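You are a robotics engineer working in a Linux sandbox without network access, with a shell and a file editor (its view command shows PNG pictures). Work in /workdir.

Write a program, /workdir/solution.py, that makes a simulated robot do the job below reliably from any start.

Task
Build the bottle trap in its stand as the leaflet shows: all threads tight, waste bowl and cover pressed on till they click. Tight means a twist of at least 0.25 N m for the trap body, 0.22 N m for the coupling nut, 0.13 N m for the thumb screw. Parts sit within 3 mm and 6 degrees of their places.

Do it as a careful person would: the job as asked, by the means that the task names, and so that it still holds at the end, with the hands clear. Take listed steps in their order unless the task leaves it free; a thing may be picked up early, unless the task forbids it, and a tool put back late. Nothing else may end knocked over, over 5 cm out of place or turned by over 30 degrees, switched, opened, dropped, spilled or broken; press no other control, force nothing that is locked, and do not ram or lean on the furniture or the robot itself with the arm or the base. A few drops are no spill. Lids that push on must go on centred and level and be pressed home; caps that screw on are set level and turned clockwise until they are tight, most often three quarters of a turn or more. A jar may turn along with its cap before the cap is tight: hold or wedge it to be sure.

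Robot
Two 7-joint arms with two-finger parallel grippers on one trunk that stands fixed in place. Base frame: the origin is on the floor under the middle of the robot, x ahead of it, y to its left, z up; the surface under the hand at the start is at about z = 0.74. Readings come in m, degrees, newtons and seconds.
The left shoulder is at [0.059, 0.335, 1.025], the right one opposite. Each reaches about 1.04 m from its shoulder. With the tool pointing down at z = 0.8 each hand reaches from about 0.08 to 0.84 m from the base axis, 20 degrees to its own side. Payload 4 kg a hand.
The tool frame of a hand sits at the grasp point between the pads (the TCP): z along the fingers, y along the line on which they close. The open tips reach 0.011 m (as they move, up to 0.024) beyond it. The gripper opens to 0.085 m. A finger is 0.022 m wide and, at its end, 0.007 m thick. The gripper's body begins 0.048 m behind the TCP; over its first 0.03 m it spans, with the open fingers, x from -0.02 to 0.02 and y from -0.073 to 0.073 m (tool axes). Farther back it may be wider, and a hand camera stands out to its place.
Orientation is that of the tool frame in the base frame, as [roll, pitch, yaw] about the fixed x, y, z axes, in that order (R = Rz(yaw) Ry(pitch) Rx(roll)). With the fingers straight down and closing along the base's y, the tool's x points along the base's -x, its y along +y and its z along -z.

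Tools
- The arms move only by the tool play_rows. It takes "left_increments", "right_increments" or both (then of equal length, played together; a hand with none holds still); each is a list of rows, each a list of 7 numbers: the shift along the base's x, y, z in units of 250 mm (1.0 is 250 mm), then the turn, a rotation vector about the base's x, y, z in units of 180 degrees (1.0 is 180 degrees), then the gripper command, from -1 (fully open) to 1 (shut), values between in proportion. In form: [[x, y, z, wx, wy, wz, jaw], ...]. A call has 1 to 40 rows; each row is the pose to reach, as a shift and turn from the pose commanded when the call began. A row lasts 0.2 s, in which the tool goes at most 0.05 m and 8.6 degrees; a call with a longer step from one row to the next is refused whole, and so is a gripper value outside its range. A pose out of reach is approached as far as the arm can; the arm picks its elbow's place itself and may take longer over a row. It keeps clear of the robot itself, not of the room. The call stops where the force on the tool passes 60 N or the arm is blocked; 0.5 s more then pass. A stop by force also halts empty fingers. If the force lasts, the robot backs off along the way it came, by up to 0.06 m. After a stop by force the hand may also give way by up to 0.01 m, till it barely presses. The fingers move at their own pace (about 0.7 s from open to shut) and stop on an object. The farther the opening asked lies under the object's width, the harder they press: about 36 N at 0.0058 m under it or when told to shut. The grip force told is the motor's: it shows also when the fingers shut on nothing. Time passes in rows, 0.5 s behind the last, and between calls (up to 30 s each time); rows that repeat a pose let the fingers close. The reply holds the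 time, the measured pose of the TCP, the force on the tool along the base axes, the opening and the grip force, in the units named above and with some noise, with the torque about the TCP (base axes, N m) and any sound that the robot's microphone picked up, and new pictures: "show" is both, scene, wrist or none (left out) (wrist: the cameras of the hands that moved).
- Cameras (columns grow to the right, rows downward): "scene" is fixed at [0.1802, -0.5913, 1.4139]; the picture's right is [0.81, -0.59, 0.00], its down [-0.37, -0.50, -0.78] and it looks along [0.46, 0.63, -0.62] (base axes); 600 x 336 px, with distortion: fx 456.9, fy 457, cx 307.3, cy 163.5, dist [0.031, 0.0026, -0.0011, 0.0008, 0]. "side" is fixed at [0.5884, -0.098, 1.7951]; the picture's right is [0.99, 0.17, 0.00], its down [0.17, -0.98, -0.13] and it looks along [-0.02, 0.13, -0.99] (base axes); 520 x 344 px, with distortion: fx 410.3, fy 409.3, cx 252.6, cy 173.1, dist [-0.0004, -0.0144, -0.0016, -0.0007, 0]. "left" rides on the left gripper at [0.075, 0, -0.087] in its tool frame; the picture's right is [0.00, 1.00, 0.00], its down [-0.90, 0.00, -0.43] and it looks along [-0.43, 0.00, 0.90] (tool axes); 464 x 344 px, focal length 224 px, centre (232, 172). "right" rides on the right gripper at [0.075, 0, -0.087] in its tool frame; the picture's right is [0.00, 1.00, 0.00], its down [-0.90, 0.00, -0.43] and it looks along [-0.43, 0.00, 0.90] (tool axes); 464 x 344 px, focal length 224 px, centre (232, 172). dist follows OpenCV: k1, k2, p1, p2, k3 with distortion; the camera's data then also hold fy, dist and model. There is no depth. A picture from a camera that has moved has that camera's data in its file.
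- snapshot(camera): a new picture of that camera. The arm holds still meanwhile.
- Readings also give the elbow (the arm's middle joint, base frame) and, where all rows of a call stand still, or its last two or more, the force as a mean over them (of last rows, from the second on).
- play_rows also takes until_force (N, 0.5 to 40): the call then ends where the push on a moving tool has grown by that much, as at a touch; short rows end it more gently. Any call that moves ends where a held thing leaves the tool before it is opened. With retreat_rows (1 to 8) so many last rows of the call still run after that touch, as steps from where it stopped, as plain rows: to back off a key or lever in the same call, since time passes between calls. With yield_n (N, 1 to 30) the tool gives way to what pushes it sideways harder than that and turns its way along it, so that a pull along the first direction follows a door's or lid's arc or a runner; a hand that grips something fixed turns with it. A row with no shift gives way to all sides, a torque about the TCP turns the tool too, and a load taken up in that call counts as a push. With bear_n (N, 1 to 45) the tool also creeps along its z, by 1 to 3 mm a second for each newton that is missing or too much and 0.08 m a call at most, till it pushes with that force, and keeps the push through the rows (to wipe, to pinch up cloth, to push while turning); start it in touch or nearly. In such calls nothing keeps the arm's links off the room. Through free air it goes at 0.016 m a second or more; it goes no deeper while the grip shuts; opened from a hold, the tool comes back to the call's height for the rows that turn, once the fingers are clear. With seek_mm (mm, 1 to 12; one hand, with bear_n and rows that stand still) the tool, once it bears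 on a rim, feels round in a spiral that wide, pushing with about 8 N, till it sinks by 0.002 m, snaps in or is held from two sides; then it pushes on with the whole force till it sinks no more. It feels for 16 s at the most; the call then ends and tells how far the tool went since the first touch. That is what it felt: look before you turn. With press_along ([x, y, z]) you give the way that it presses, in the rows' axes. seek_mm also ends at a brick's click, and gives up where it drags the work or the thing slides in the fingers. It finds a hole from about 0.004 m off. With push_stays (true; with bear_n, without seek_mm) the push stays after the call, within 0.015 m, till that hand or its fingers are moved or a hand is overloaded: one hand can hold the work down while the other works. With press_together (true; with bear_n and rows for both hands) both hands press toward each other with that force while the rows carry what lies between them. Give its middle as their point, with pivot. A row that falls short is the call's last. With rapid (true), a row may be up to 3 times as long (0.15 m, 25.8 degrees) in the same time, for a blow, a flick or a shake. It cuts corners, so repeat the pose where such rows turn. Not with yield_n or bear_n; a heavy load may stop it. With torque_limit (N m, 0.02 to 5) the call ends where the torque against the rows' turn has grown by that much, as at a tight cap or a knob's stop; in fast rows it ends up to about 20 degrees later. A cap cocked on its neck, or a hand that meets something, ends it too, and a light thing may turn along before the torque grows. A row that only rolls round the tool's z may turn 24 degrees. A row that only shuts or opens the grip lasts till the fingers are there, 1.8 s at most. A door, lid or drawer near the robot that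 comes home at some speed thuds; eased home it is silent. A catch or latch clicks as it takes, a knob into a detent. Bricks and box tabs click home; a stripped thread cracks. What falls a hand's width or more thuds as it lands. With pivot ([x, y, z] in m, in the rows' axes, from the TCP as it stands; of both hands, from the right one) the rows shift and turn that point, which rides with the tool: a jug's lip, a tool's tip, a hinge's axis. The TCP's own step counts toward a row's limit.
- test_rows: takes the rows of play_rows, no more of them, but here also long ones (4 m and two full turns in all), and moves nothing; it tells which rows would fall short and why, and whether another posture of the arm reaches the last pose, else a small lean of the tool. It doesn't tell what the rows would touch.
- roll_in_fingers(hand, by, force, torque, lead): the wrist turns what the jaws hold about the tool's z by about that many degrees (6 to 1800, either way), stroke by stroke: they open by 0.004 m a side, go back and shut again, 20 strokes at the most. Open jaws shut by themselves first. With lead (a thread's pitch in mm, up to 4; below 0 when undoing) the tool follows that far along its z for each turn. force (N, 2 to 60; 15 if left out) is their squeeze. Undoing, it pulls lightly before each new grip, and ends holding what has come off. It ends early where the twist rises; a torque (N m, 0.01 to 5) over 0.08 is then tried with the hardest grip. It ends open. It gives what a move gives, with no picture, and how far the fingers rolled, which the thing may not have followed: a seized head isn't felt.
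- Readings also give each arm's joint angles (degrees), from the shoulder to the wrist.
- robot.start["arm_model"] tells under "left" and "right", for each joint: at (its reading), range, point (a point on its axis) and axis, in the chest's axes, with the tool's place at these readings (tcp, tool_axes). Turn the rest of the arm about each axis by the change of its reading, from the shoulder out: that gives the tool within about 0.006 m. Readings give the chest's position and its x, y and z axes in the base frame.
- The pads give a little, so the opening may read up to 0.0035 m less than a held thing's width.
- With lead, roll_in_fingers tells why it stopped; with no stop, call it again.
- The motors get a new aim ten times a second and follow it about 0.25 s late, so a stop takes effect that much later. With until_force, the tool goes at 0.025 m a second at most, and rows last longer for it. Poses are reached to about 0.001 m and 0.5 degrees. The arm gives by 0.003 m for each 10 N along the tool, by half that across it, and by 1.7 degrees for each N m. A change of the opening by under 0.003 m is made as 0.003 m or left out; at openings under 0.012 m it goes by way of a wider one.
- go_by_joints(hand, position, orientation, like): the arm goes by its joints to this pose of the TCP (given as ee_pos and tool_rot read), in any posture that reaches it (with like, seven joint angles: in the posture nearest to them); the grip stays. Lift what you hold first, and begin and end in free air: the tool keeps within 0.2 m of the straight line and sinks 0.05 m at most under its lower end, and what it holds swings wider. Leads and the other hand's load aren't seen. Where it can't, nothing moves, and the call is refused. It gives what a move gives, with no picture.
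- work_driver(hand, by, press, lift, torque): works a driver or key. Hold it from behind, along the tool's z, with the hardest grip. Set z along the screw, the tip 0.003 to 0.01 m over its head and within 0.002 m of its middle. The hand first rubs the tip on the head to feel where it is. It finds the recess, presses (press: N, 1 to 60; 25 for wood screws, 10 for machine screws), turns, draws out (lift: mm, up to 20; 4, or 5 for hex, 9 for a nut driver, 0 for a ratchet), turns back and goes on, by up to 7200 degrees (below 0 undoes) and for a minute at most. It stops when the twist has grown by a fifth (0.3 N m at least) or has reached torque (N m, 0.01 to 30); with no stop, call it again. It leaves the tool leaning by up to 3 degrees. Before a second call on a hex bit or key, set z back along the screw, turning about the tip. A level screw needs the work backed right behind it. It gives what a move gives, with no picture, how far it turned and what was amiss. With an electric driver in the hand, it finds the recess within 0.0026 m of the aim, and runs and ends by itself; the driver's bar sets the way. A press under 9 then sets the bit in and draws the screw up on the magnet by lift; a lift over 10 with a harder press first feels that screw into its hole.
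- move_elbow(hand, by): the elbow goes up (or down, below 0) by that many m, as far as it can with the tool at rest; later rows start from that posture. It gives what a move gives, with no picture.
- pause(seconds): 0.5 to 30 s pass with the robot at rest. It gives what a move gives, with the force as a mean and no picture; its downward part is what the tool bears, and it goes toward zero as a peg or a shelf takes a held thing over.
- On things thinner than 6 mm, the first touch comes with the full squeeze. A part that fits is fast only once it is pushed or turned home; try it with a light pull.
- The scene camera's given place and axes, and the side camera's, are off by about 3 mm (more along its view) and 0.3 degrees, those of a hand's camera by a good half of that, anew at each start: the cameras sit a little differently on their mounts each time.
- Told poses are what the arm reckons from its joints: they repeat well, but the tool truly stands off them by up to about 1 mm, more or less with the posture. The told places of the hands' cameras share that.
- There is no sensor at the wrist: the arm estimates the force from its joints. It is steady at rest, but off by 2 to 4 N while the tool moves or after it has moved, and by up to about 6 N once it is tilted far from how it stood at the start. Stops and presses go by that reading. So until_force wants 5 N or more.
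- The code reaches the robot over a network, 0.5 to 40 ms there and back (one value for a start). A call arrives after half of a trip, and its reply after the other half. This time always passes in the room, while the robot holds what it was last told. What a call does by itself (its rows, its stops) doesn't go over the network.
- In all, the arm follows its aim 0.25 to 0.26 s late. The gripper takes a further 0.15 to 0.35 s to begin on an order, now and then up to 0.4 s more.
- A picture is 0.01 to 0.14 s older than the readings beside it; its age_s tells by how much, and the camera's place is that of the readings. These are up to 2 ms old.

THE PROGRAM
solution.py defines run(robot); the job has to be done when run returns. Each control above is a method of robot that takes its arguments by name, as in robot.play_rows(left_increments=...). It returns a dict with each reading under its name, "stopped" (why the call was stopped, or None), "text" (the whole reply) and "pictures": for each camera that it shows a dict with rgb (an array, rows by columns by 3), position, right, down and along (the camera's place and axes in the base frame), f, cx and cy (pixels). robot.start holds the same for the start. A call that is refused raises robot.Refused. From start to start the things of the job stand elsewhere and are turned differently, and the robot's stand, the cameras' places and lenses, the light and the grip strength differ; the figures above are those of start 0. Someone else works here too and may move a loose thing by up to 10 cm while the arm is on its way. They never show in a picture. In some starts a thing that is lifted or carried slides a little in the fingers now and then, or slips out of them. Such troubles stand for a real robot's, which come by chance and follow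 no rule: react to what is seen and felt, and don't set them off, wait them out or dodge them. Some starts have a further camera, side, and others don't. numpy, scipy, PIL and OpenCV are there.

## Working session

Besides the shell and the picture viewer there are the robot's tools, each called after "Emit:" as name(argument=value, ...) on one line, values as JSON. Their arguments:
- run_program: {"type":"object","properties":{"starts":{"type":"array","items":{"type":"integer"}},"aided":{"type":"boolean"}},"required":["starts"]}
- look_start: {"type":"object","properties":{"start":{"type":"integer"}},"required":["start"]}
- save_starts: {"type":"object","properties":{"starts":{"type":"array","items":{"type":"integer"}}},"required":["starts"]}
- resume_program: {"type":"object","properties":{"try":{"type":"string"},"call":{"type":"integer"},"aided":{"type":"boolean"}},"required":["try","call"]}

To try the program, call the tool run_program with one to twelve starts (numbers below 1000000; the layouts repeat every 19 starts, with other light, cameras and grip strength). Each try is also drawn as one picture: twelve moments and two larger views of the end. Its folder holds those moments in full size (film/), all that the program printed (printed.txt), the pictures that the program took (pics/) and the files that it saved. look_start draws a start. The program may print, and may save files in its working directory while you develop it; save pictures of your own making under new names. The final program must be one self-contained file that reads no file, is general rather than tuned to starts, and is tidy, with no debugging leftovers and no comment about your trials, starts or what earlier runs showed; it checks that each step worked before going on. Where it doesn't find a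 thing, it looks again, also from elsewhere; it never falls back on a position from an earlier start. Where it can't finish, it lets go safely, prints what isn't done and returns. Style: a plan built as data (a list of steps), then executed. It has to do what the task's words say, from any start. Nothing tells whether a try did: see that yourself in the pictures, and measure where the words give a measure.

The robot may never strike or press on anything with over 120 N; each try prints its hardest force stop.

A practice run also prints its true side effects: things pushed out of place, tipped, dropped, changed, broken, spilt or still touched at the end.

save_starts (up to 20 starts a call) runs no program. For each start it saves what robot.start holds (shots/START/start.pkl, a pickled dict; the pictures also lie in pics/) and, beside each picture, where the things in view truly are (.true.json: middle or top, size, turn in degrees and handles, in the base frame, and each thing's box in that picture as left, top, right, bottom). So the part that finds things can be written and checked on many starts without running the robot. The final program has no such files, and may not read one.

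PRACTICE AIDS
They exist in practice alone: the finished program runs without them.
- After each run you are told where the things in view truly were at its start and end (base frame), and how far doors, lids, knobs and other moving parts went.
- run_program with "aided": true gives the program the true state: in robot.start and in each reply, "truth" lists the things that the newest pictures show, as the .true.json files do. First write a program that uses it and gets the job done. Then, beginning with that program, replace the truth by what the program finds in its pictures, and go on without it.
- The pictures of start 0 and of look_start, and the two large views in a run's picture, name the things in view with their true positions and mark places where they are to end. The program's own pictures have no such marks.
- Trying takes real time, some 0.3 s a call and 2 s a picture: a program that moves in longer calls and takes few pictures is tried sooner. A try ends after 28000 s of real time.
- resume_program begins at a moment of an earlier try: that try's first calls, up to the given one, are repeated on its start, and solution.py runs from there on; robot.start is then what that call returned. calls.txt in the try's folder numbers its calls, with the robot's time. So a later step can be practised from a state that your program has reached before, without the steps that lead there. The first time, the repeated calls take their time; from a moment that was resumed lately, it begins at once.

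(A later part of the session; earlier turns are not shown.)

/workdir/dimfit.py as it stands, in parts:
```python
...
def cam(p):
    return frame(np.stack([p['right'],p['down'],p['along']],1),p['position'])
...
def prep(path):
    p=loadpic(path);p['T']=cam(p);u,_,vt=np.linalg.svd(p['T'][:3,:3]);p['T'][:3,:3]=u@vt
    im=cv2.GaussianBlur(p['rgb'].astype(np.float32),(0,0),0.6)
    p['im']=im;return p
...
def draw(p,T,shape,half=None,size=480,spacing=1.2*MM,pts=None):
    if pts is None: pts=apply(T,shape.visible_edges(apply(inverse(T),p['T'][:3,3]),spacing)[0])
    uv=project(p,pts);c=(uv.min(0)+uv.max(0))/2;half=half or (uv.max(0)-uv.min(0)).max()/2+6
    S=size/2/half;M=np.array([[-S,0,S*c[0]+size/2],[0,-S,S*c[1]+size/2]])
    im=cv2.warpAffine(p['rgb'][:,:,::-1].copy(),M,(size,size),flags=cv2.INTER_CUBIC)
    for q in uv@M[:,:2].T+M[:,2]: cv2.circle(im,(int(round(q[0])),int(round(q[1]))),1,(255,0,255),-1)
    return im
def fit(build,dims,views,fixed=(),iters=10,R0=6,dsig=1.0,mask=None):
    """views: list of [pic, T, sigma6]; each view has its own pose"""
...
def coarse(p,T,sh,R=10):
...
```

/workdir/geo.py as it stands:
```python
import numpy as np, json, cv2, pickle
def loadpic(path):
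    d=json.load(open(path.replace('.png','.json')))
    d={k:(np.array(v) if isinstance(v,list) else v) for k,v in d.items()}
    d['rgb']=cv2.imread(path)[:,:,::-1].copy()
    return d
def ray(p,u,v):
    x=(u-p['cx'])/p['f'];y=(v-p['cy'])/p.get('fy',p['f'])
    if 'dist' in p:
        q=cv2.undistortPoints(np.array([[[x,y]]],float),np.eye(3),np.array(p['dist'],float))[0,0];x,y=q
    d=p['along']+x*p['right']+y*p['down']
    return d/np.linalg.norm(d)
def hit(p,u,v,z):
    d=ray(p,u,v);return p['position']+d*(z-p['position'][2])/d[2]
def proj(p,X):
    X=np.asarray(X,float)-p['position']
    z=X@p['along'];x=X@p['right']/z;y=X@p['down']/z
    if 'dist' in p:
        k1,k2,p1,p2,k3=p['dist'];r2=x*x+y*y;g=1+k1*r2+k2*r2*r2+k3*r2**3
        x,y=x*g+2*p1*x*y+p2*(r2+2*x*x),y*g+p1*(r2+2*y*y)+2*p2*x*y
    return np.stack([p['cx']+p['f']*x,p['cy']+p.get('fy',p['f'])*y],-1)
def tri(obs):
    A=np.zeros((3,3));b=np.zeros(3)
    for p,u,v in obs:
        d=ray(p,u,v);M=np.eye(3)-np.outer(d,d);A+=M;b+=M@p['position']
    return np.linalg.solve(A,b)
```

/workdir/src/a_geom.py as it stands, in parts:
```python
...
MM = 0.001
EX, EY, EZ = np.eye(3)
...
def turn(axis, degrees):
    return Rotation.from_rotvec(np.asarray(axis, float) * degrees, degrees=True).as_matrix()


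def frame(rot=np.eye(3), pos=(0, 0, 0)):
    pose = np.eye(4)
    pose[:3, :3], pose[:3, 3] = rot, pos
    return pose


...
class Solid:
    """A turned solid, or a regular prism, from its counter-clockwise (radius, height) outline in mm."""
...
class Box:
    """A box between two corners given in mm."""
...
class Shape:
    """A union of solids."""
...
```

Emit:
run_program(starts=[0,1,2,5,8,17], aided=true)

```text
start 0: the program ran to its end; ended at 42 s after 27 calls; force stops 0; side effects: none; picture: runs/005_start0/film.png
truly, at the start (base frame, m): trap cup middle [0.511, 0.181, 0.785], turned -90.0 degrees; hair sieve middle [0.601, 0.181, 0.78], turned -90.0 degrees; cup seal middle [0.691, 0.181, 0.765], turned -90.0 degrees; dip pipe middle [0.513, 0.086, 0.819], turned -21.0 degrees; pipe washer middle [0.511, 0.271, 0.766], turned -90.0 degrees; slip ring middle [0.511, 0.356, 0.765], turned -90.0 degrees; waste gasket middle [0.601, -0.079, 0.765], turned -90.0 degrees; fibre washer middle [0.691, -0.079, 0.765], turned -90.0 degrees; waste strainer middle [0.553, -0.219, 0.765], turned 159.0 degrees; trap body middle [0.691, 0.291, 0.794], turned 90.0 degrees; coupling nut middle [0.576, 0.321, 0.77], turned 169.0 degrees; waste bowl middle [0.511, -0.079, 0.78], turned -90.0 degrees; thumb screw middle [0.705, -0.267, 0.765], turned -179.0 degrees; waste cover middle [0.638, -0.216, 0.765], turned 0.0 degrees; trap stand middle [0.636, 0.051, 0.773], turned -90.0 degrees; trap parts board middle [0.596, 0.051, 0.759], turned -90.0 degrees
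truly, at the end (base frame, m): trap cup middle [0.511, 0.181, 0.785], turned -90.0 degrees; hair sieve middle [0.601, 0.181, 0.78], turned -90.0 degrees; cup seal middle [0.691, 0.181, 0.765], turned -90.0 degrees; dip pipe middle [0.513, 0.086, 0.819], turned -21.0 degrees; pipe washer middle [0.511, 0.271, 0.766], turned -90.0 degrees; slip ring middle [0.511, 0.356, 0.765], turned -90.0 degrees; waste gasket middle [0.601, -0.079, 0.765], turned -90.0 degrees; fibre washer middle [0.691, -0.079, 0.765], turned -90.0 degrees; waste strainer middle [0.553, -0.219, 0.765], turned 159.0 degrees; trap body middle [0.691, 0.291, 0.794], turned 90.0 degrees; coupling nut middle [0.576, 0.321, 0.77], turned 169.0 degrees; waste bowl middle [0.511, -0.079, 0.78], turned -90.0 degrees; thumb screw middle [0.705, -0.267, 0.765], turned -179.0 degrees; waste cover middle [0.638, -0.216, 0.765], turned 0.0 degrees; brown mailer left front ear middle [0.469, -0.511, 0.741], turned to -0.0 degrees (shut 90.0, open 0.0); brown mailer left inner wall middle [0.558, -0.433, 0.741], turned to 0.0 degrees (shut 90.0, open 0.0)
truly, parts that move: brown mailer left front ear turns from 90 (shut) to 0 (open) degrees: -0 at the start, -0 to -0 on the way, -0 at the end; brown mailer left inner wall turns from 90 (shut) to 0 (open) degrees: 0 at the start, 0 to 0 on the way, 0 at the end
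 left p [0.5761 0.2707 1.0191] rpy [180.0, -0.3, -160.1] F [ 0.4 -0.1 -0.4] T [-0.01  0.03  0.03] w 0.0852 g 0.2 q [-10.3  33.6 -30.8  69.9  16.5  81.  141.3] stop None
 left p [0.5862 0.1706 0.9507] rpy [179.7, 0.2, 179.9] F [ 0.5 -0.3  0.3] T [0.   0.14 0.13] w 0.0852 g 0.0 q [ -0.5  41.1 -33.9  71.2  22.8  74.1 147.1] stop None
 left p [0.5854 0.1718 0.9505] rpy [179.8, -0.1, -89.8] F [ 1.6 -0.1 -0.7] T [-0.1   0.25  0.07] w 0.0644 g 0.0 q [  9.6  37.7 -12.9  71.6   8.1  71.7  67.3] stop None
 left p [0.5865 0.1709 0.9494] rpy [180.0, 0.0, 0.1] F [ 1.7 -0.5 -0.8] T [0.04 0.24 0.07] w 0.0424 g 0.0 q [ 21.2  36.9   8.3  72.3  -5.3  71.2 -13. ] stop None
 left p [0.5856 0.1705 0.9503] rpy [179.8, 0.2, 90.1] F [ 0.5 -0.6 -0.2] T [0.02 0.01 0.02] w 0.0852 g 0.1 q [ 33.2  38.5  30.8  73.4 -19.6  73.1 -92.5] stop None
 left p [0.6662 0.3214 0.9995] rpy [179.9, -0.1, 20.0] F [ 0.9 -0.4 -0.3] T [-0.03  0.08  0.01] w 0.0852 g 0.0 q [  6.4  44.   14.5  49.9 -10.1  87.  -15.3] stop None
 right p [ 0.5757 -0.1692  1.0201] rpy [-179.9, 0.1, 160.0] F [-1.8  1.9 -0.2] T [-0.11 -0.17  0.03] w 0.0852 g 0.0 q [ -4.   39.6 -44.5  64.6  26.7  85.4 124.5] stop None
 right p [ 0.5865 -0.0687  0.9502] rpy [-179.8, -0.3, 179.9] F [-2.1 -0.1 -0.1] T [ 0.09 -0.3  -0.01] w 0.0852 g 0.1 q [  7.5  49.6 -45.2  60.2  33.1  82.2 133.8] stop None
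 right p [ 0.5856 -0.0687  0.9489] rpy [-179.8, -0.2, 90.1] F [0.3 1.  0.4] T [ 0.03 -0.07 -0.01] w 0.0644 g 0.0 q [ 14.7  44.8 -25.2  61.4  17.6  77.4  53. ] stop None
 right p [ 0.5861 -0.069   0.9506] rpy [-179.7, -0.2, -0.1] F [-0.6 -1.3 -0.1] T [ 0.3  -0.1  -0.14] w 0.0424 g 0.1 q [ 23.4  42.2  -5.8  62.3   3.8  75.5 -28.7] stop None
 right p [ 0.5857 -0.0695  0.9489] rpy [-180.0, 0.0, -90.0] F [0.4 2.4 1.7] T [-0.25 -0.02  0.06] w 0.0848 g 0.0 q [  33.6   42.4   15.5   62.7  -10.6   76.2 -109.4] stop None
 right p [ 0.6664 -0.2188  1.0007] rpy [180.0, -0.1, -19.7] F [ 0.6  0.2 -1.6] T [0.08 0.03 0.01] w 0.0848 g 0.0 q [ 10.6  45.8   0.8  45.7  -0.5  88.5 -29.7] stop None

start 1: the program ran to its end; ended at 44 s after 27 calls; force stops 0; side effects: none; picture: runs/005_start1/film.png
truly, at the start (base frame, m): trap cup middle [0.459, -0.011, 0.785], turned -23.0 degrees; hair sieve middle [0.491, 0.117, 0.78], turned 179.0 degrees; cup seal middle [0.641, 0.131, 0.765], turned -90.0 degrees; dip pipe middle [0.547, 0.255, 0.819], turned 146.0 degrees; pipe washer middle [0.461, 0.221, 0.766], turned -90.0 degrees; slip ring middle [0.461, 0.306, 0.765], turned -90.0 degrees; waste gasket middle [0.551, -0.129, 0.765], turned -90.0 degrees; fibre washer middle [0.641, -0.129, 0.765], turned -90.0 degrees; waste strainer middle [0.487, -0.256, 0.765], turned -54.0 degrees; trap body middle [0.641, 0.241, 0.794], turned 90.0 degrees; coupling nut middle [0.641, 0.339, 0.77], turned 60.0 degrees; waste bowl middle [0.461, -0.129, 0.78], turned -90.0 degrees; thumb screw middle [0.662, -0.206, 0.765], turned 86.0 degrees; waste cover middle [0.632, -0.294, 0.765], turned -53.0 degrees; trap stand middle [0.586, 0.001, 0.773], turned -90.0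 degrees; trap parts board middle [0.546, 0.001, 0.759], turned -90.0 degrees
truly, at the end (base frame, m): trap cup middle [0.459, -0.011, 0.785], turned -23.0 degrees; hair sieve middle [0.491, 0.117, 0.78], turned 179.0 degrees; cup seal middle [0.641, 0.131, 0.765], turned -90.0 degrees; dip pipe middle [0.547, 0.255, 0.819], turned 146.0 degrees; pipe washer middle [0.461, 0.221, 0.766], turned -90.0 degrees; slip ring middle [0.461, 0.306, 0.765], turned -90.0 degrees; waste gasket middle [0.551, -0.129, 0.765], turned -90.0 degrees; fibre washer middle [0.641, -0.129, 0.765], turned -90.0 degrees; waste strainer middle [0.487, -0.256, 0.765], turned -54.0 degrees; trap body middle [0.641, 0.241, 0.794], turned 90.0 degrees; coupling nut middle [0.641, 0.339, 0.77], turned 60.0 degrees; waste bowl middle [0.461, -0.129, 0.78], turned -90.0 degrees; thumb screw middle [0.662, -0.206, 0.765], turned 86.0 degrees; waste cover middle [0.632, -0.294, 0.765], turned -53.0 degrees; brown mailer left inner wall middle [0.509, -0.483, 0.741], turned to 0.0 degrees (shut 90.0, open 0.0); brown mailer left wall top middle [0.509, -0.517, 0.741], turned to 0.0 degrees (shut 90.0, open 0.0)
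truly, parts that move: brown mailer left inner wall turns from 90 (shut) to 0 (open) degrees: 0 at the start, 0 to 0 on the way, 0 at the end; brown mailer left wall top turns from 90 (shut) to 0 (open) degrees: 0 at the start, 0 to 0 on the way, 0 at the end
 left p [0.5264 0.2201 1.02  ] rpy [179.9, -0.2, -159.9] F [-0.3 -1.5 -1.7] T [ 0.02  0.08 -0.1 ] w 0.0853 g 0.0 q [-10.6  29.8 -39.4  78.6  18.7  78.3 131.1] stop None
 left p [0.5356 0.122  0.9494] rpy [-179.9, 0.0, 179.9] F [-1.2  0.3 -0.9] T [-0.08 -0.05 -0.03] w 0.0853 g 0.0 q [  0.6  39.2 -41.6  78.5  26.2  72.  136.3] stop None
 left p [0.536  0.1217 0.9505] rpy [-179.6, 0.1, -89.9] F [-1.6  1.  -0.5] T [-0.17 -0.33 -0.11] w 0.0645 g 0.0 q [ 12.3  34.3 -19.4  79.1  11.9  68.3  57. ] stop None
 left p [0.536  0.1205 0.95  ] rpy [-179.9, 0.1, 0.0] F [-0.6  0.6  0.2] T [-0.01  0.04 -0.05] w 0.0424 g 0.0 q [ 25.   33.    2.4  79.1  -1.4  68.1 -22.5] stop None
 left p [0.536  0.1214 0.9505] rpy [-179.7, 0.0, 90.0] F [ 0.4  0.  -0.6] T [ 0.05  0.24 -0.08] w 0.0853 g 0.1 q [  37.5   34.    24.    79.5  -14.2   69.7 -102.2] stop None
 left p [0.6163 0.2694 0.9996] rpy [180.0, 0.0, 19.9] F [-1.1  1.3 -0.7] T [-0.04 -0.02 -0.13] w 0.0853 g 0.0 q [ 10.3  36.4   8.5  63.7  -5.1  80.3 -22.5] stop None
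 right p [ 0.5245 -0.2195  1.0213] rpy [-179.7, -0.1, 159.9] F [0.3 0.  2. ] T [-0.06  0.21  0.04] w 0.0853 g 0.1 q [-14.4  31.7 -47.4  78.6  23.2  79.9 127.2] stop None
 right p [ 0.5366 -0.119   0.9503] rpy [-179.4, -0.1, 179.9] F [0.  0.6 3.2] T [-0.3  -0.08 -0.03] w 0.0853 g 0.1 q [ -1.3  41.8 -48.   77.3  31.3  74.8 132.2] stop None
 right p [ 0.536  -0.1189  0.9491] rpy [-179.5, 0.0, 89.9] F [ 1.5 -2.2  1.2] T [0.11 0.23 0.04] w 0.0645 g 0.0 q [  8.9  36.1 -25.9  77.8  15.6  70.   54. ] stop None
 right p [ 0.5355 -0.1181  0.9501] rpy [-179.7, -0.1, -0.1] F [ 1.8 -2.6  1.8] T [ 0.17  0.37 -0.09] w 0.042 g 0.0 q [ 21.7  33.   -3.5  79.2   1.9  67.7 -25.5] stop None
 right p [ 0.5361 -0.1193  0.9499] rpy [-179.7, 0.0, -90.1] F [ 0.1 -1.1  2.3] T [0.09 0.13 0.01] w 0.0853 g 0.0 q [  34.9   33.3   18.7   79.9  -10.8   68.2 -105.3] stop None
 right p [ 0.6159 -0.2692  0.9991] rpy [-179.7, 0.0, -19.7] F [ 1.4 -2.3  2.7] T [ 0.21  0.16 -0.01] w 0.0853 g 0.2 q [  7.6  36.2   3.3  63.9  -2.3  79.8 -24.2] stop None

start 2: the program ran to its end; ended at 42 s after 27 calls; force stops 0; side effects: none; picture: runs/005_start2/film.png
truly, at the start (base frame, m): trap cup middle [0.461, 0.181, 0.785], turned -90.0 degrees; hair sieve middle [0.551, 0.181, 0.78], turned -90.0 degrees; cup seal middle [0.641, 0.181, 0.765], turned -90.0 degrees; dip pipe middle [0.623, 0.267, 0.819], turned -53.0 degrees; pipe washer middle [0.461, 0.271, 0.766], turned -90.0 degrees; slip ring middle [0.461, 0.356, 0.765], turned -90.0 degrees; waste gasket middle [0.551, -0.079, 0.765], turned -90.0 degrees; fibre washer middle [0.641, -0.079, 0.765], turned -90.0 degrees; waste strainer middle [0.456, -0.228, 0.765], turned 28.0 degrees; trap body middle [0.637, 0.352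, 0.781], turned -2.0 degrees; coupling nut middle [0.543, 0.391, 0.77], turned -122.0 degrees; waste bowl middle [0.461, -0.079, 0.78], turned -90.0 degrees; thumb screw middle [0.477, 0.039, 0.765], turned 21.0 degrees; waste cover middle [0.667, -0.196, 0.765], turned 148.0 degrees; trap stand middle [0.586, 0.051, 0.773], turned -90.0 degrees; trap parts board middle [0.546, 0.051, 0.759], turned -90.0 degrees
truly, at the end (base frame, m): trap cup middle [0.461, 0.181, 0.785], turned -90.0 degrees; hair sieve middle [0.551, 0.181, 0.78], turned -90.0 degrees; cup seal middle [0.641, 0.181, 0.765], turned -90.0 degrees; dip pipe middle [0.623, 0.267, 0.819], turned -53.0 degrees; pipe washer middle [0.461, 0.271, 0.766], turned -90.0 degrees; slip ring middle [0.461, 0.356, 0.765], turned -90.0 degrees; waste gasket middle [0.551, -0.079, 0.765], turned -90.0 degrees; fibre washer middle [0.641, -0.079, 0.765], turned -90.0 degrees; waste strainer middle [0.456, -0.228, 0.765], turned 28.0 degrees; trap body middle [0.637, 0.352, 0.781], turned -2.0 degrees; coupling nut middle [0.543, 0.391, 0.77], turned -122.0 degrees; waste bowl middle [0.461, -0.079, 0.78], turned -90.0 degrees; thumb screw middle [0.477, 0.039, 0.765], turned 21.0 degrees; waste cover middle [0.667, -0.196, 0.765], turned 148.0 degrees; brown mailer left inner wall middle [0.509, -0.433, 0.741], turned to 0.0 degrees (shut 90.0, open 0.0); brown mailer left wall top middle [0.509, -0.467, 0.741], turned to 0.0 degrees (shut 90.0, open 0.0)
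truly, parts that move: brown mailer left inner wall turns from 90 (shut) to 0 (open) degrees: 0 at the start, 0 to 0 on the way, 0 at the end; brown mailer left wall top turns from 90 (shut) to 0 (open) degrees: 0 at the start, 0 to 0 on the way, 0 at the end
 left p [0.526  0.2702 1.0203] rpy [179.7, 0.0, -160.2] F [-0.7 -0.7  0.1] T [ 0.25 -0.07 -0.05] w 0.0851 g 0.1 q [-26.8  35.4 -60.7  80.2  30.9  82.1 126.7] stop None
 left p [0.5364 0.1725 0.9506] rpy [180.0, 0.1, 179.7] F [-0.1 -0.3 -0.6] T [ 0.07 -0.04 -0.06] w 0.0851 g 0.1 q [-13.6  43.9 -60.2  81.9  38.4  76.  131.6] stop None
 left p [0.5359 0.1711 0.9493] rpy [-179.9, -0.1, -90.0] F [-0.2 -0.7  0.2] T [ 0.16 -0.15 -0.08] w 0.0642 g 0.1 q [ -4.   36.  -38.2  82.5  22.8  69.2  53.1] stop None
 left p [0.5357 0.1696 0.9501] rpy [180.0, 0.0, 0.0] F [-0.3 -0.9  0.1] T [0.25 0.   0.01] w 0.0426 g 0.1 q [  9.5  31.7 -14.6  82.9   8.3  66.5 -25.4] stop None
 left p [0.5362 0.1713 0.9496] rpy [179.9, 0.2, 90.0] F [ 0.6 -0.8  0.2] T [ 0.18  0.14 -0.02] w 0.0851 g 0.0 q [  22.2   30.5    6.5   83.7   -3.8   65.9 -105.1] stop None
 left p [0.6157 0.3217 0.9998] rpy [-179.9, 0.0, 20.1] F [-0.9 -0.6  0.3] T [ 0.21 -0.21  0.  ] w 0.0851 g 0.0 q [ -3.   36.3  -7.5  64.2   4.5  79.9 -23.9] stop None
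 right p [ 0.5266 -0.1676  1.0189] rpy [-179.8, -0.2, 160.0] F [-0.2 -0.5 -1.6] T [-0.02 -0.06 -0.04] w 0.0851 g 0.1 q [ -7.   34.  -46.8  75.3  24.3  81.1 121.4] stop None
 right p [ 0.5357 -0.0695  0.9508] rpy [-179.9, -0.2, 179.9] F [-1.1 -0.1  0.5] T [ 0.02 -0.25 -0.11] w 0.0851 g 0.0 q [  5.   44.2 -47.6  72.5  31.8  76.7 128.6] stop None
 right p [ 0.5359 -0.0693  0.9497] rpy [179.9, -0.3, 89.7] F [-0.2  0.   0. ] T [-0.2  -0.16  0.02] w 0.0642 g 0.0 q [ 14.7  38.4 -25.6  73.5  16.3  71.4  49.1] stop None
 right p [ 0.536  -0.0692  0.9502] rpy [-179.7, 0.0, -0.4] F [-1.1 -0.7  0.2] T [ 0.13 -0.22 -0.01] w 0.0426 g 0.2 q [ 26.5  35.9  -3.5  73.9   1.9  70.1 -30.3] stop None
 right p [ 0.5362 -0.069   0.9502] rpy [180.0, 0.1, -90.1] F [-0.1 -0.3 -0.6] T [ 0.01  0.13 -0.09] w 0.0851 g 0.1 q [  38.8   36.3   18.5   74.3  -11.5   71.1 -110.1] stop None
 right p [ 0.6162 -0.219   0.9995] rpy [179.9, 0.0, -20.1] F [-1.   0.3  0.1] T [-0.16 -0.12 -0.14] w 0.0851 g 0.1 q [ 12.8  37.6   3.3  61.5  -2.   81.1 -30. ] stop None

start 5: the program ran to its end; ended at 40 s after 27 calls; force stops 0; side effects: none; picture: runs/005_start5/film.png
truly, at the start (base frame, m): trap cup middle [0.51, -0.166, 0.785], turned 88.0 degrees; hair sieve middle [0.71, 0.284, 0.78], turned -87.0 degrees; cup seal middle [0.691, 0.081, 0.765], turned -90.0 degrees; dip pipe middle [0.625, 0.203, 0.819], turned -100.0 degrees; pipe washer middle [0.511, 0.171, 0.766], turned -90.0 degrees; slip ring middle [0.511, 0.256, 0.765], turned -90.0 degrees; waste gasket middle [0.601, -0.179, 0.765], turned -90.0 degrees; fibre washer middle [0.691, -0.179, 0.765], turned -90.0 degrees; waste strainer middle [0.511, -0.269, 0.765], turned -90.0 degrees; trap body middle [0.748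, 0.163, 0.775], turned -180.0 degrees; coupling nut middle [0.523, 0.08, 0.77], turned 165.0 degrees; waste bowl middle [0.507, -0.086, 0.78], turned -82.0 degrees; thumb screw middle [0.561, -0.326, 0.765], turned -47.0 degrees; waste cover middle [0.688, -0.307, 0.765], turned -170.0 degrees; fudge box middle [0.646, -0.462, 0.749], turned -3.0 degrees; trap parts board middle [0.596, -0.049, 0.759], turned -90.0 degrees
truly, at the end (base frame, m): trap cup middle [0.51, -0.166, 0.785], turned 88.0 degrees; hair sieve middle [0.71, 0.284, 0.78], turned -87.0 degrees; cup seal middle [0.691, 0.081, 0.765], turned -90.0 degrees; dip pipe middle [0.625, 0.203, 0.819], turned -100.0 degrees; pipe washer middle [0.511, 0.171, 0.766], turned -90.0 degrees; slip ring middle [0.511, 0.256, 0.765], turned -90.0 degrees; waste gasket middle [0.601, -0.179, 0.765], turned -90.0 degrees; fibre washer middle [0.691, -0.179, 0.765], turned -90.0 degrees; waste strainer middle [0.511, -0.269, 0.765], turned -90.0 degrees; trap body middle [0.748, 0.163, 0.775], turned -180.0 degrees; coupling nut middle [0.523, 0.08, 0.77], turned 165.0 degrees; waste bowl middle [0.507, -0.086, 0.78], turned -82.0 degrees; thumb screw middle [0.561, -0.326, 0.765], turned -47.0 degrees; waste cover middle [0.688, -0.307, 0.765], turned -170.0 degrees; brown mailer left inner wall middle [0.559, -0.533, 0.741], turned to 0.0 degrees (shut 90.0, open 0.0); cup divider middle [0.643, 0.584, 0.806], turned -90.0 degrees
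truly, parts that move: brown mailer left inner wall turns from 90 (shut) to 0 (open) degrees: 0 at the start, 0 to 0 on the way, 0 at the end
 left p [0.576  0.1713 1.0199] rpy [179.9, -0.2, -159.9] F [0.4 1.6 0.1] T [-0.28  0.15  0.  ] w 0.0851 g 0.1 q [  1.9  36.3 -29.9  64.8  17.2  83.2 131. ] stop None
 left p [0.5857 0.0716 0.9504] rpy [-179.9, -0.1, -179.9] F [-0.5  1.2 -0.9] T [-0.21  0.16  0.  ] w 0.0851 g 0.0 q [ 11.4  45.9 -32.7  61.5  23.2  78.6 139.5] stop None
 left p [0.5864 0.0706 0.9501] rpy [-179.9, 0.1, -90.1] F [ 1.8 -1.1 -0.2] T [0.08 0.3  0.05] w 0.0644 g 0.1 q [ 20.3  42.8 -12.6  61.9   8.9  76.   58.4] stop None
 left p [0.5856 0.07   0.95  ] rpy [179.8, 0.0, -0.1] F [ 1.2  1.1 -0.7] T [-0.19  0.28 -0.14] w 0.0425 g 0.1 q [ 29.7  41.9   7.5  62.6  -5.4  75.7 -22.6] stop None
 left p [0.5861 0.0707 0.9499] rpy [179.9, 0.2, 90.1] F [1.  1.4 0.9] T [-0.12  0.31 -0.07] w 0.0847 g 0.0 q [  39.8   43.5   29.2   63.3  -20.3   77.7 -103.3] stop None
 left p [0.6661 0.2214 0.9991] rpy [-179.9, 0.2, 19.8] F [0.5 1.3 0.5] T [-0.09  0.2   0.02] w 0.0847 g 0.1 q [ 15.   46.1  13.6  45.8  -9.8  89.2 -25. ] stop None
 right p [ 0.5765 -0.2687  1.0195] rpy [-179.7, -0.6, 159.8] F [-0.9  0.8 -0.2] T [-0.12 -0.31 -0.22] w 0.0851 g 0.0 q [-24.   46.8 -70.4  68.3  43.1  92.  122.7] stop None
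 right p [ 0.5861 -0.1694  0.9494] rpy [-179.4, -0.2, 179.7] F [0.5 0.7 0.2] T [-0.19 -0.18 -0.14] w 0.0851 g 0.1 q [-11.8  53.8 -68.6  70.1  49.1  86.2 130.1] stop None
 right p [ 0.5859 -0.1683  0.9514] rpy [-179.9, -0.5, 89.8] F [ 0.5  1.3 -0.2] T [-0.13 -0.03 -0.05] w 0.0644 g 0.0 q [ -7.4  46.  -50.5  70.7  34.1  78.1  49.2] stop None
 right p [ 0.5859 -0.1689  0.9495] rpy [-179.8, -0.3, -0.1] F [ 0.1  0.2 -0.3] T [ 0.05 -0.06 -0.05] w 0.0425 g 0.2 q [  1.   40.3 -30.4  71.7  19.9  72.8 -31.2] stop None
 right p [ 0.5861 -0.169   0.9504] rpy [-179.8, -0.3, -90.2] F [-0.7  1.2  0.3] T [-0.06 -0.22 -0.05] w 0.0851 g 0.1 q [  12.7   37.3   -8.1   71.8    5.5   71.2 -111.1] stop None
 right p [ 0.6654 -0.3198  0.9991] rpy [-179.8, -0.3, -20.0] F [-0.7  1.5 -0.3] T [-0.3  -0.25 -0.11] w 0.0851 g 0.1 q [ -8.3  45.6 -23.8  49.7  16.8  87.  -29.6] stop None

start 8: the program ran to its end; ended at 41 s after 27 calls; force stops 0; side effects: none; picture: runs/005_start8/film.png
truly, at the start (base frame, m): trap cup middle [0.557, -0.099, 0.785], turned -154.0 degrees; hair sieve middle [0.666, 0.048, 0.78], turned 123.0 degrees; cup seal middle [0.741, 0.031, 0.765], turned -90.0 degrees; dip pipe middle [0.621, 0.14, 0.819], turned -90.0 degrees; pipe washer middle [0.561, 0.121, 0.766], turned -90.0 degrees; slip ring middle [0.561, 0.206, 0.765], turned -90.0 degrees; waste gasket middle [0.651, -0.229, 0.765], turned -90.0 degrees; fibre washer middle [0.741, -0.229, 0.765], turned -90.0 degrees; waste strainer middle [0.599, -0.383, 0.765], turned -127.0 degrees; trap body middle [0.734, 0.189, 0.781], turned -107.0 degrees; coupling nut middle [0.651, 0.206, 0.77], turned -90.0 degrees; waste bowl middle [0.561, -0.229, 0.78], turned -90.0 degrees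; thumb screw middle [0.704, -0.317, 0.765], turned 70.0 degrees; waste cover middle [0.778, -0.372, 0.765], turned -140.0 degrees; trap parts board middle [0.646, -0.099, 0.759], turned -90.0 degrees; trap stand middle [0.686, -0.099, 0.773], turned -90.0 degrees
truly, at the end (base frame, m): trap cup middle [0.557, -0.099, 0.785], turned -154.0 degrees; hair sieve middle [0.666, 0.048, 0.78], turned 123.0 degrees; cup seal middle [0.741, 0.031, 0.765], turned -90.0 degrees; dip pipe middle [0.621, 0.14, 0.819], turned -90.0 degrees; pipe washer middle [0.561, 0.121, 0.766], turned -90.0 degrees; slip ring middle [0.561, 0.206, 0.765], turned -90.0 degrees; waste gasket middle [0.651, -0.229, 0.765], turned -90.0 degrees; fibre washer middle [0.741, -0.229, 0.765], turned -90.0 degrees; waste strainer middle [0.599, -0.383, 0.765], turned -127.0 degrees; trap body middle [0.734, 0.189, 0.781], turned -107.0 degrees; coupling nut middle [0.651, 0.206, 0.77], turned -90.0 degrees; waste bowl middle [0.561, -0.229, 0.78], turned -90.0 degrees; thumb screw middle [0.704, -0.317, 0.765], turned 70.0 degrees; waste cover middle [0.778, -0.372, 0.765], turned -140.0 degrees; cup divider middle [0.693, 0.534, 0.806], turned -90.0 degrees
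truly, parts that move: brown mailer left inner wall turns from 90 (shut) to 0 (open) degrees: 0 at the start, 0 to 0 on the way, 0 at the end
 left p [0.6265 0.1201 1.0206] rpy [179.8, -0.1, -160.1] F [-0.9 -0.3 -0.2] T [-0.15 -0.12 -0.11] w 0.0851 g 0.0 q [ 12.2  45.5 -22.5  45.5  15.9  91.4 132.1] stop None
 left p [0.6363 0.0217 0.9494] rpy [-180.0, 0.1, 179.7] F [ 0.7 -0.1  0.5] T [-0.1   0.08 -0.07] w 0.0851 g 0.0 q [ 20.9  55.6 -24.8  38.6  20.4  88.4 144.2] stop None
 left p [0.6354 0.0207 0.9504] rpy [179.9, 0.1, -90.1] F [-0.1 -0.2 -1. ] T [ 0.03 -0.07 -0.01] w 0.0643 g 0.1 q [25.3 54.3 -9.5 38.3  7.7 87.9 58.8] stop None
 left p [0.6355 0.021  0.9495] rpy [179.9, 0.1, 0.0] F [-0.3 -0.4 -0.6] T [ 0.03 -0.04 -0.04] w 0.0424 g 0.1 q [ 29.8  53.7   5.9  39.1  -4.9  87.5 -26.1] stop None
 left p [0.6363 0.0215 0.9504] rpy [-179.7, -0.2, 90.1] F [-1.2  0.   0.2] T [-0.15 -0.26 -0.02] w 0.0851 g 0.0 q [  34.3   54.5   21.3   38.5  -17.1   89.3 -111.4] stop None
 left p [0.7159 0.1712 0.9991] rpy [-180.0, 0.1, 20.0] F [-0.4 -0.8  0. ] T [-0.04 -0.26  0.05] w 0.0851 g 0.0 q [ 14.4  62.7  10.7  10.4 -10.  107.2 -32.3] stop None
 right p [ 0.6262 -0.3182  1.0184] rpy [-179.6, -0.3, 160.2] F [-0.4  0.5 -0.9] T [-0.2  -0.15  0.  ] w 0.0851 g 0.1 q [-17.6  43.9 -45.1  57.1  29.5  89.3 141.4] stop None
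 right p [ 0.6353 -0.2191  0.9509] rpy [-179.8, -0.1, -180.0] F [-0.4 -1.  -0.4] T [ 0.04 -0.19  0.06] w 0.0851 g 0.1 q [ -8.7  49.6 -46.9  60.9  34.3  82.1 148.5] stop None
 right p [ 0.6364 -0.2192  0.9509] rpy [-179.8, -0.1, 90.2] F [-0.4  1.3 -0.7] T [-0.12 -0.28  0.08] w 0.0643 g 0.1 q [ -2.1  45.3 -28.4  60.9  20.   78.3  67.1] stop None
 right p [ 0.6363 -0.2194  0.9496] rpy [-179.9, -0.2, -0.1] F [ 1.   0.7 -2. ] T [-0.21 -0.01  0.09] w 0.0424 g 0.0 q [  7.3  42.3  -7.1  62.3   4.9  75.5 -13.9] stop None
 right p [ 0.6356 -0.2188  0.9502] rpy [-179.8, 0.0, -90.0] F [ 2.2 -0.8 -3.5] T [0.03 0.25 0.08] w 0.0851 g 0.0 q [ 17.6  42.   14.2  63.   -9.8  75.9 -94.5] stop None
 right p [ 0.7169 -0.3679  1.0001] rpy [180.0, 0.0, -20.0] F [ 1.5  0.1 -2.5] T [0.04 0.2  0.15] w 0.0851 g 0.1 q [ -3.2  55.6   0.9  25.6  -0.8  98.7 -16.4] stop None

start 17: the program ran to its end; ended at 40 s after 27 calls; force stops 0; side effects: none; picture: runs/005_start17/film.png
truly, at the start (base frame, m): trap cup middle [0.461, 0.081, 0.785], turned -90.0 degrees; hair sieve middle [0.454, -0.027, 0.78], turned -120.0 degrees; cup seal middle [0.641, 0.081, 0.765], turned -90.0 degrees; dip pipe middle [0.551, 0.171, 0.819], turned -90.0 degrees; pipe washer middle [0.461, 0.171, 0.766], turned -90.0 degrees; slip ring middle [0.461, 0.256, 0.765], turned -90.0 degrees; waste gasket middle [0.551, -0.179, 0.765], turned -90.0 degrees; fibre washer middle [0.641, -0.179, 0.765], turned -90.0 degrees; waste strainer middle [0.461, -0.269, 0.765], turned -90.0 degrees; trap body middle [0.693, 0.248, 0.776], turned -43.0 degrees; coupling nut middle [0.563, 0.089, 0.77], turned -140.0 degrees; waste bowl middle [0.548, -0.264, 0.78], turned -31.0 degrees; thumb screw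 middle [0.6, -0.353, 0.765], turned -27.0 degrees; waste cover middle [0.67, -0.287, 0.765], turned 8.0 degrees; trap stand middle [0.586, -0.049, 0.773], turned -90.0 degrees; trap parts board middle [0.546, -0.049, 0.759], turned -90.0 degrees
truly, at the end (base frame, m): trap cup middle [0.461, 0.081, 0.785], turned -90.0 degrees; hair sieve middle [0.454, -0.027, 0.78], turned -120.0 degrees; cup seal middle [0.641, 0.081, 0.765], turned -90.0 degrees; dip pipe middle [0.551, 0.171, 0.819], turned -90.0 degrees; pipe washer middle [0.461, 0.171, 0.766], turned -90.0 degrees; slip ring middle [0.461, 0.256, 0.765], turned -90.0 degrees; waste gasket middle [0.551, -0.179, 0.765], turned -90.0 degrees; fibre washer middle [0.641, -0.179, 0.765], turned -90.0 degrees; waste strainer middle [0.461, -0.269, 0.765], turned -90.0 degrees; trap body middle [0.693, 0.248, 0.776], turned -43.0 degrees; coupling nut middle [0.563, 0.089, 0.77], turned -140.0 degrees; waste bowl middle [0.548, -0.264, 0.78], turned -31.0 degrees; thumb screw middle [0.6, -0.353, 0.765], turned -27.0 degrees; waste cover middle [0.67, -0.287, 0.765], turned 8.0 degrees; brown mailer left inner wall middle [0.508, -0.533, 0.741], turned to 0.0 degrees (shut 90.0, open 0.0); fudge box middle [0.596, -0.462, 0.749], turned -3.0 degrees
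truly, parts that move: brown mailer left inner wall turns from 90 (shut) to 0 (open) degrees: 0 at the start, 0 to 0 on the way, 0 at the end
 left p [0.5264 0.1713 1.0196] rpy [179.7, 0.1, -160.0] F [-0.8 -0.7  0.3] T [ 0.15 -0.42 -0.13] w 0.0852 g 0.0 q [  8.5  27.6 -16.9  76.4   8.2  77.3 134.6] stop None
 left p [0.5356 0.0708 0.9503] rpy [179.8, 0.1, 179.9] F [0.  0.2 0.2] T [ 0.01 -0.13 -0.02] w 0.0852 g 0.0 q [ 16.9  37.8 -21.5  73.4  13.9  71.4 141.4] stop None
 left p [0.5361 0.0712 0.9498] rpy [179.9, 0.2, -89.8] F [ 0.3 -0.2 -0.9] T [ 0.04 -0.19 -0.1 ] w 0.0644 g 0.0 q [28.6 36.   0.3 73.8 -0.1 70.5 61.5] stop None
 left p [0.5359 0.0704 0.9502] rpy [179.8, 0.1, 0.1] F [0.6 0.1 0.4] T [ 0.05 -0.08  0.09] w 0.0424 g 0.0 q [ 40.4  36.5  21.8  74.6 -13.7  71.4 -18.2] stop None
 left p [0.5359 0.0712 0.95  ] rpy [-180.0, -0.1, 90.1] F [ 0.8 -0.4  0.7] T [ 0.2  -0.16  0.05] w 0.0852 g 0.0 q [ 51.8  40.3  44.   75.2 -27.6  75.2 -97.9] stop None
 left p [0.6162 0.2213 0.9996] rpy [-180.0, 0.2, 19.9] F [ 1.1 -1.5 -0.5] T [ 0.1  -0.26  0.07] w 0.0852 g 0.2 q [ 24.7  39.   28.8  62.1 -17.9  83.1 -19.1] stop None
 right p [ 0.5269 -0.2674  1.0195] rpy [-179.9, -0.2, 159.8] F [ 0.1 -0.2  0.3] T [-0.07  0.03  0.03] w 0.0852 g 0.0 q [-21.   31.  -47.7  80.2  22.7  78.9 132.9] stop None
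 right p [ 0.5357 -0.1708  0.9512] rpy [180.0, -0.1, -179.8] F [ 1.5 -0.4  0.1] T [ 0.11  0.29 -0.04] w 0.0852 g 0.1 q [ -9.1  39.5 -49.2  81.8  30.2  72.5 137.5] stop None
 right p [ 0.5358 -0.1683  0.9496] rpy [-179.9, 0.0, 89.7] F [-0.6  0.7 -0.6] T [-0.13 -0.04  0.02] w 0.0644 g 0.1 q [  2.9  33.5 -26.1  82.3  15.2  67.7  58.7] stop None
 right p [ 0.5355 -0.1688  0.9494] rpy [-180.0, -0.1, 0.0] F [1.1 0.  0.3] T [-0.08  0.04 -0.12] w 0.0424 g 0.0 q [ 16.1  30.8  -3.9  83.3   2.2  65.9 -20.3] stop None
 right p [ 0.5363 -0.1687  0.9494] rpy [179.9, 0.2, -90.3] F [0.9 0.7 0.9] T [-0.09  0.23 -0.09] w 0.0852 g 0.1 q [  29.7   31.2   18.2   83.6  -10.3   66.8 -100.2] stop None
 right p [ 0.6161 -0.3194  1.0007] rpy [179.9, 0.1, -20.2] F [-0.7  1.4  0.7] T [-0.2   0.02 -0.05] w 0.0852 g 0.0 q [  2.7  35.9   3.3  64.2  -1.9  80.1 -19.8] stop None
```

```bash
cd /workdir; cat > df2.py <<'E'
from dimfit import *
import pickle
def prepd(v):
    p=dict(v['pic']);p['T']=cam(p);u,_,vt=np.linalg.svd(p['T'][:3,:3]);p['T'][:3,:3]=u@vt
    p['im']=cv2.GaussianBlur(p['rgb'].astype(np.float32),(0,0),0.6);return p
def tube(ri,ro,h,z=0): return [(ri,z),(ro,z),(ro,z+h),(ri,z+h)]
if __name__=='__main__':
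  d2='runs/002_start0/pics/';d3='runs/003_start1/pics/'
  rows=[]
  def views(B,rel,yaw,names,z=0):
    out=[]
    for n in names:
        st,i=n
        D=pickle.load(open(f'runs/005_start{st}/views.pkl','rb'));b=np.array(D['truth']['trap parts board']['centre']);b[2]=0.756+z*MM
        out.append([prepd(D['views'][i]),frame(turn(EZ,yaw),b+[rel[0]*MM,rel[1]*MM,0]),[3*MM]*3+[.004,.004,.01]])
    return out
  def close(n,p,yaw=-90): return [prep(n+'.png'),frame(turn(EZ,yaw),p),[3*MM]*3+[.004,.004,.01]]
  def go(name,build,dims,vs,fixed):
    for v in vs: v[1]=coarse(v[0],v[1],build(**dims),5)
    print(name,end=' ');dims,sh=fit(build,dims,vs,fixed,R0=3,dsig=2.5);rows.append(np.hstack([draw(v[0],v[1],sh,spacing=2*MM) for v in vs[:4]]))
  go('stand',lambda a,b,h,ro,ri,H,zf:Shape(Box((-a,-b,0),(a,b,h)),Solid(tube(ri,ro,H-zf,zf),6)),dict(a=80,b=70,h=20,ro=35,ri=26,H=34,zf=20),views(0,(40,0),-90,[(8,3),(17,3),(1,4),(0,10),(8,5),(17,6),(0,9),(1,11)]),['a','b'])
  ring=lambda ri,ro,h,a,b,l:Shape(Solid(tube(ri,ro,h,7)),Box((a,-l,0),(b,l,7)),Box((-b,-l,0),(-a,l,7)))
  go('red',ring,dict(ri=16.7,ro=20.5,h=7,a=8,b=15,l=35),[close(d2+'049_left',(.511,.271,.756)),close(d2+'047_left',(.511,.271,.756)),close(d3+'049_left',(.461,.221,.756)),close(d3+'070_left',(.461,.221,.756))]+views(0,(-85,220),-90,[(8,3),(17,3)]),['ro'])
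  go('blue',ring,dict(ri=16.7,ro=20.5,h=5,a=8,b=15,l=35),[close(d2+'049_left',(.511,.356,.756)),close(d2+'051_left',(.511,.356,.756)),close(d3+'070_left',(.461,.306,.756))]+views(0,(-85,305),-90,[(8,3),(17,3)]),['ro'])
  go('seal',ring,dict(ri=27,ro=30,h=5,a=8,b=15,l=35),[close(d3+'114_left',(.641,.131,.756)),close(d2+'058_left',(.691,.181,.756))]+views(0,(95,130),-90,[(8,4),(17,3),(17,5),(8,5)]),['ro'])
  cv2.imwrite('v/a.png',np.vstack(rows));rows=[]
  go('orange',ring,dict(ri=25,ro=30,h=5,a=8,b=15,l=35),[close(d2+'037_right',(.601,-.079,.756)),close(d2+'027_right',(.601,-.079,.756))]+views(0,(5,-130),-90,[(0,9),(0,10),(1,9),(1,11)]),['ro'])
  go('yellow',ring,dict(ri=25,ro=30,h=4,a=8,b=15,l=35),[close(d2+'027_right',(.691,-.079,.756))]+views(0,(95,-130),-90,[(0,9),(0,10),(1,9),(1,11),(0,11)]),['ro'])
  go('peg',lambda ri,ro,h:Shape(Solid(tube(ri,ro,h))),dict(ri=3.7,ro=9,h=15),[close(d2+'031_right',(.601,-.169,.756)),close(d2+'029_right',(.601,-.169,.756)),close(d3+'180_right',(.551,-.219,.756)),close(d2+'027_right',(.601,-.169,.756))],[])
  def sv(n,c,yaw):
    R=turn(EZ,yaw)@turn(EY,90);return [prep(n+'.png'),frame(R,np.array(c)-R[:,2]*0.0215),[3*MM]*3+[.1,.02,.1]]
  go('screw',lambda rs,zs,R,H:Shape(Solid([(0,0),(rs,0),(rs,zs),(R,zs),(R,H),(0,H)])),dict(rs=3,zs=14,R=8.8,H=43),[sv(d2+n,(.705,-.267,.765),1) for n in ['034_right','027_right','031_right']]+[sv(d3+'180_right',(.662,-.206,.765),-94)],['H'])
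  cv2.imwrite('v/b.png',np.vstack(rows))
E
python3 df2.py
```

```text
stand {'h': (17.8, 0.51), 'ro': (36.0, 0.08), 'ri': (25.8, 0.09), 'H': (31.2, 0.53), 'zf': (18.4, 0.56)}
red {'ri': (16.5, 0.09), 'h': (7.0, 0.21), 'a': (8.7, 0.08), 'b': (15.3, 0.1), 'l': (33.8, 0.17)}
blue {'ri': (16.6, 0.1), 'h': (4.9, 0.22), 'a': (8.7, 0.08), 'b': (15.3, 0.1), 'l': (35.7, 0.28)}
seal {'ri': (26.6, 0.11), 'h': (4.1, 0.31), 'a': (8.7, 0.08), 'b': (15.5, 0.1), 'l': (34.2, 0.22)}
orange {'ri': (24.9, 0.1), 'h': (3.9, 0.39), 'a': (8.6, 0.09), 'b': (15.3, 0.11), 'l': (33.8, 0.24)}
yellow {'ri': (24.7, 0.09), 'h': (0.9, 0.39), 'a': (8.6, 0.1), 'b': (15.3, 0.12), 'l': (34.3, 0.26)}
peg {'ri': (3.4, 0.16), 'ro': (9.0, 0.13), 'h': (13.9, 0.52)}
screw {'rs': (2.4, 0.26), 'zs': (13.2, 0.49), 'R': (8.6, 0.18)}
```

```bash
cd /workdir; python3 -c "
import cv2,numpy as np
a=cv2.imread('v/a.png');b=cv2.imread('v/b.png')
cv2.imwrite('v/c.png',cv2.resize(np.hstack([a[:,:960],b[:,:960]]),None,fx=0.8,fy=0.8,interpolation=cv2.INTER_AREA))"
```

```text
(no output)
```

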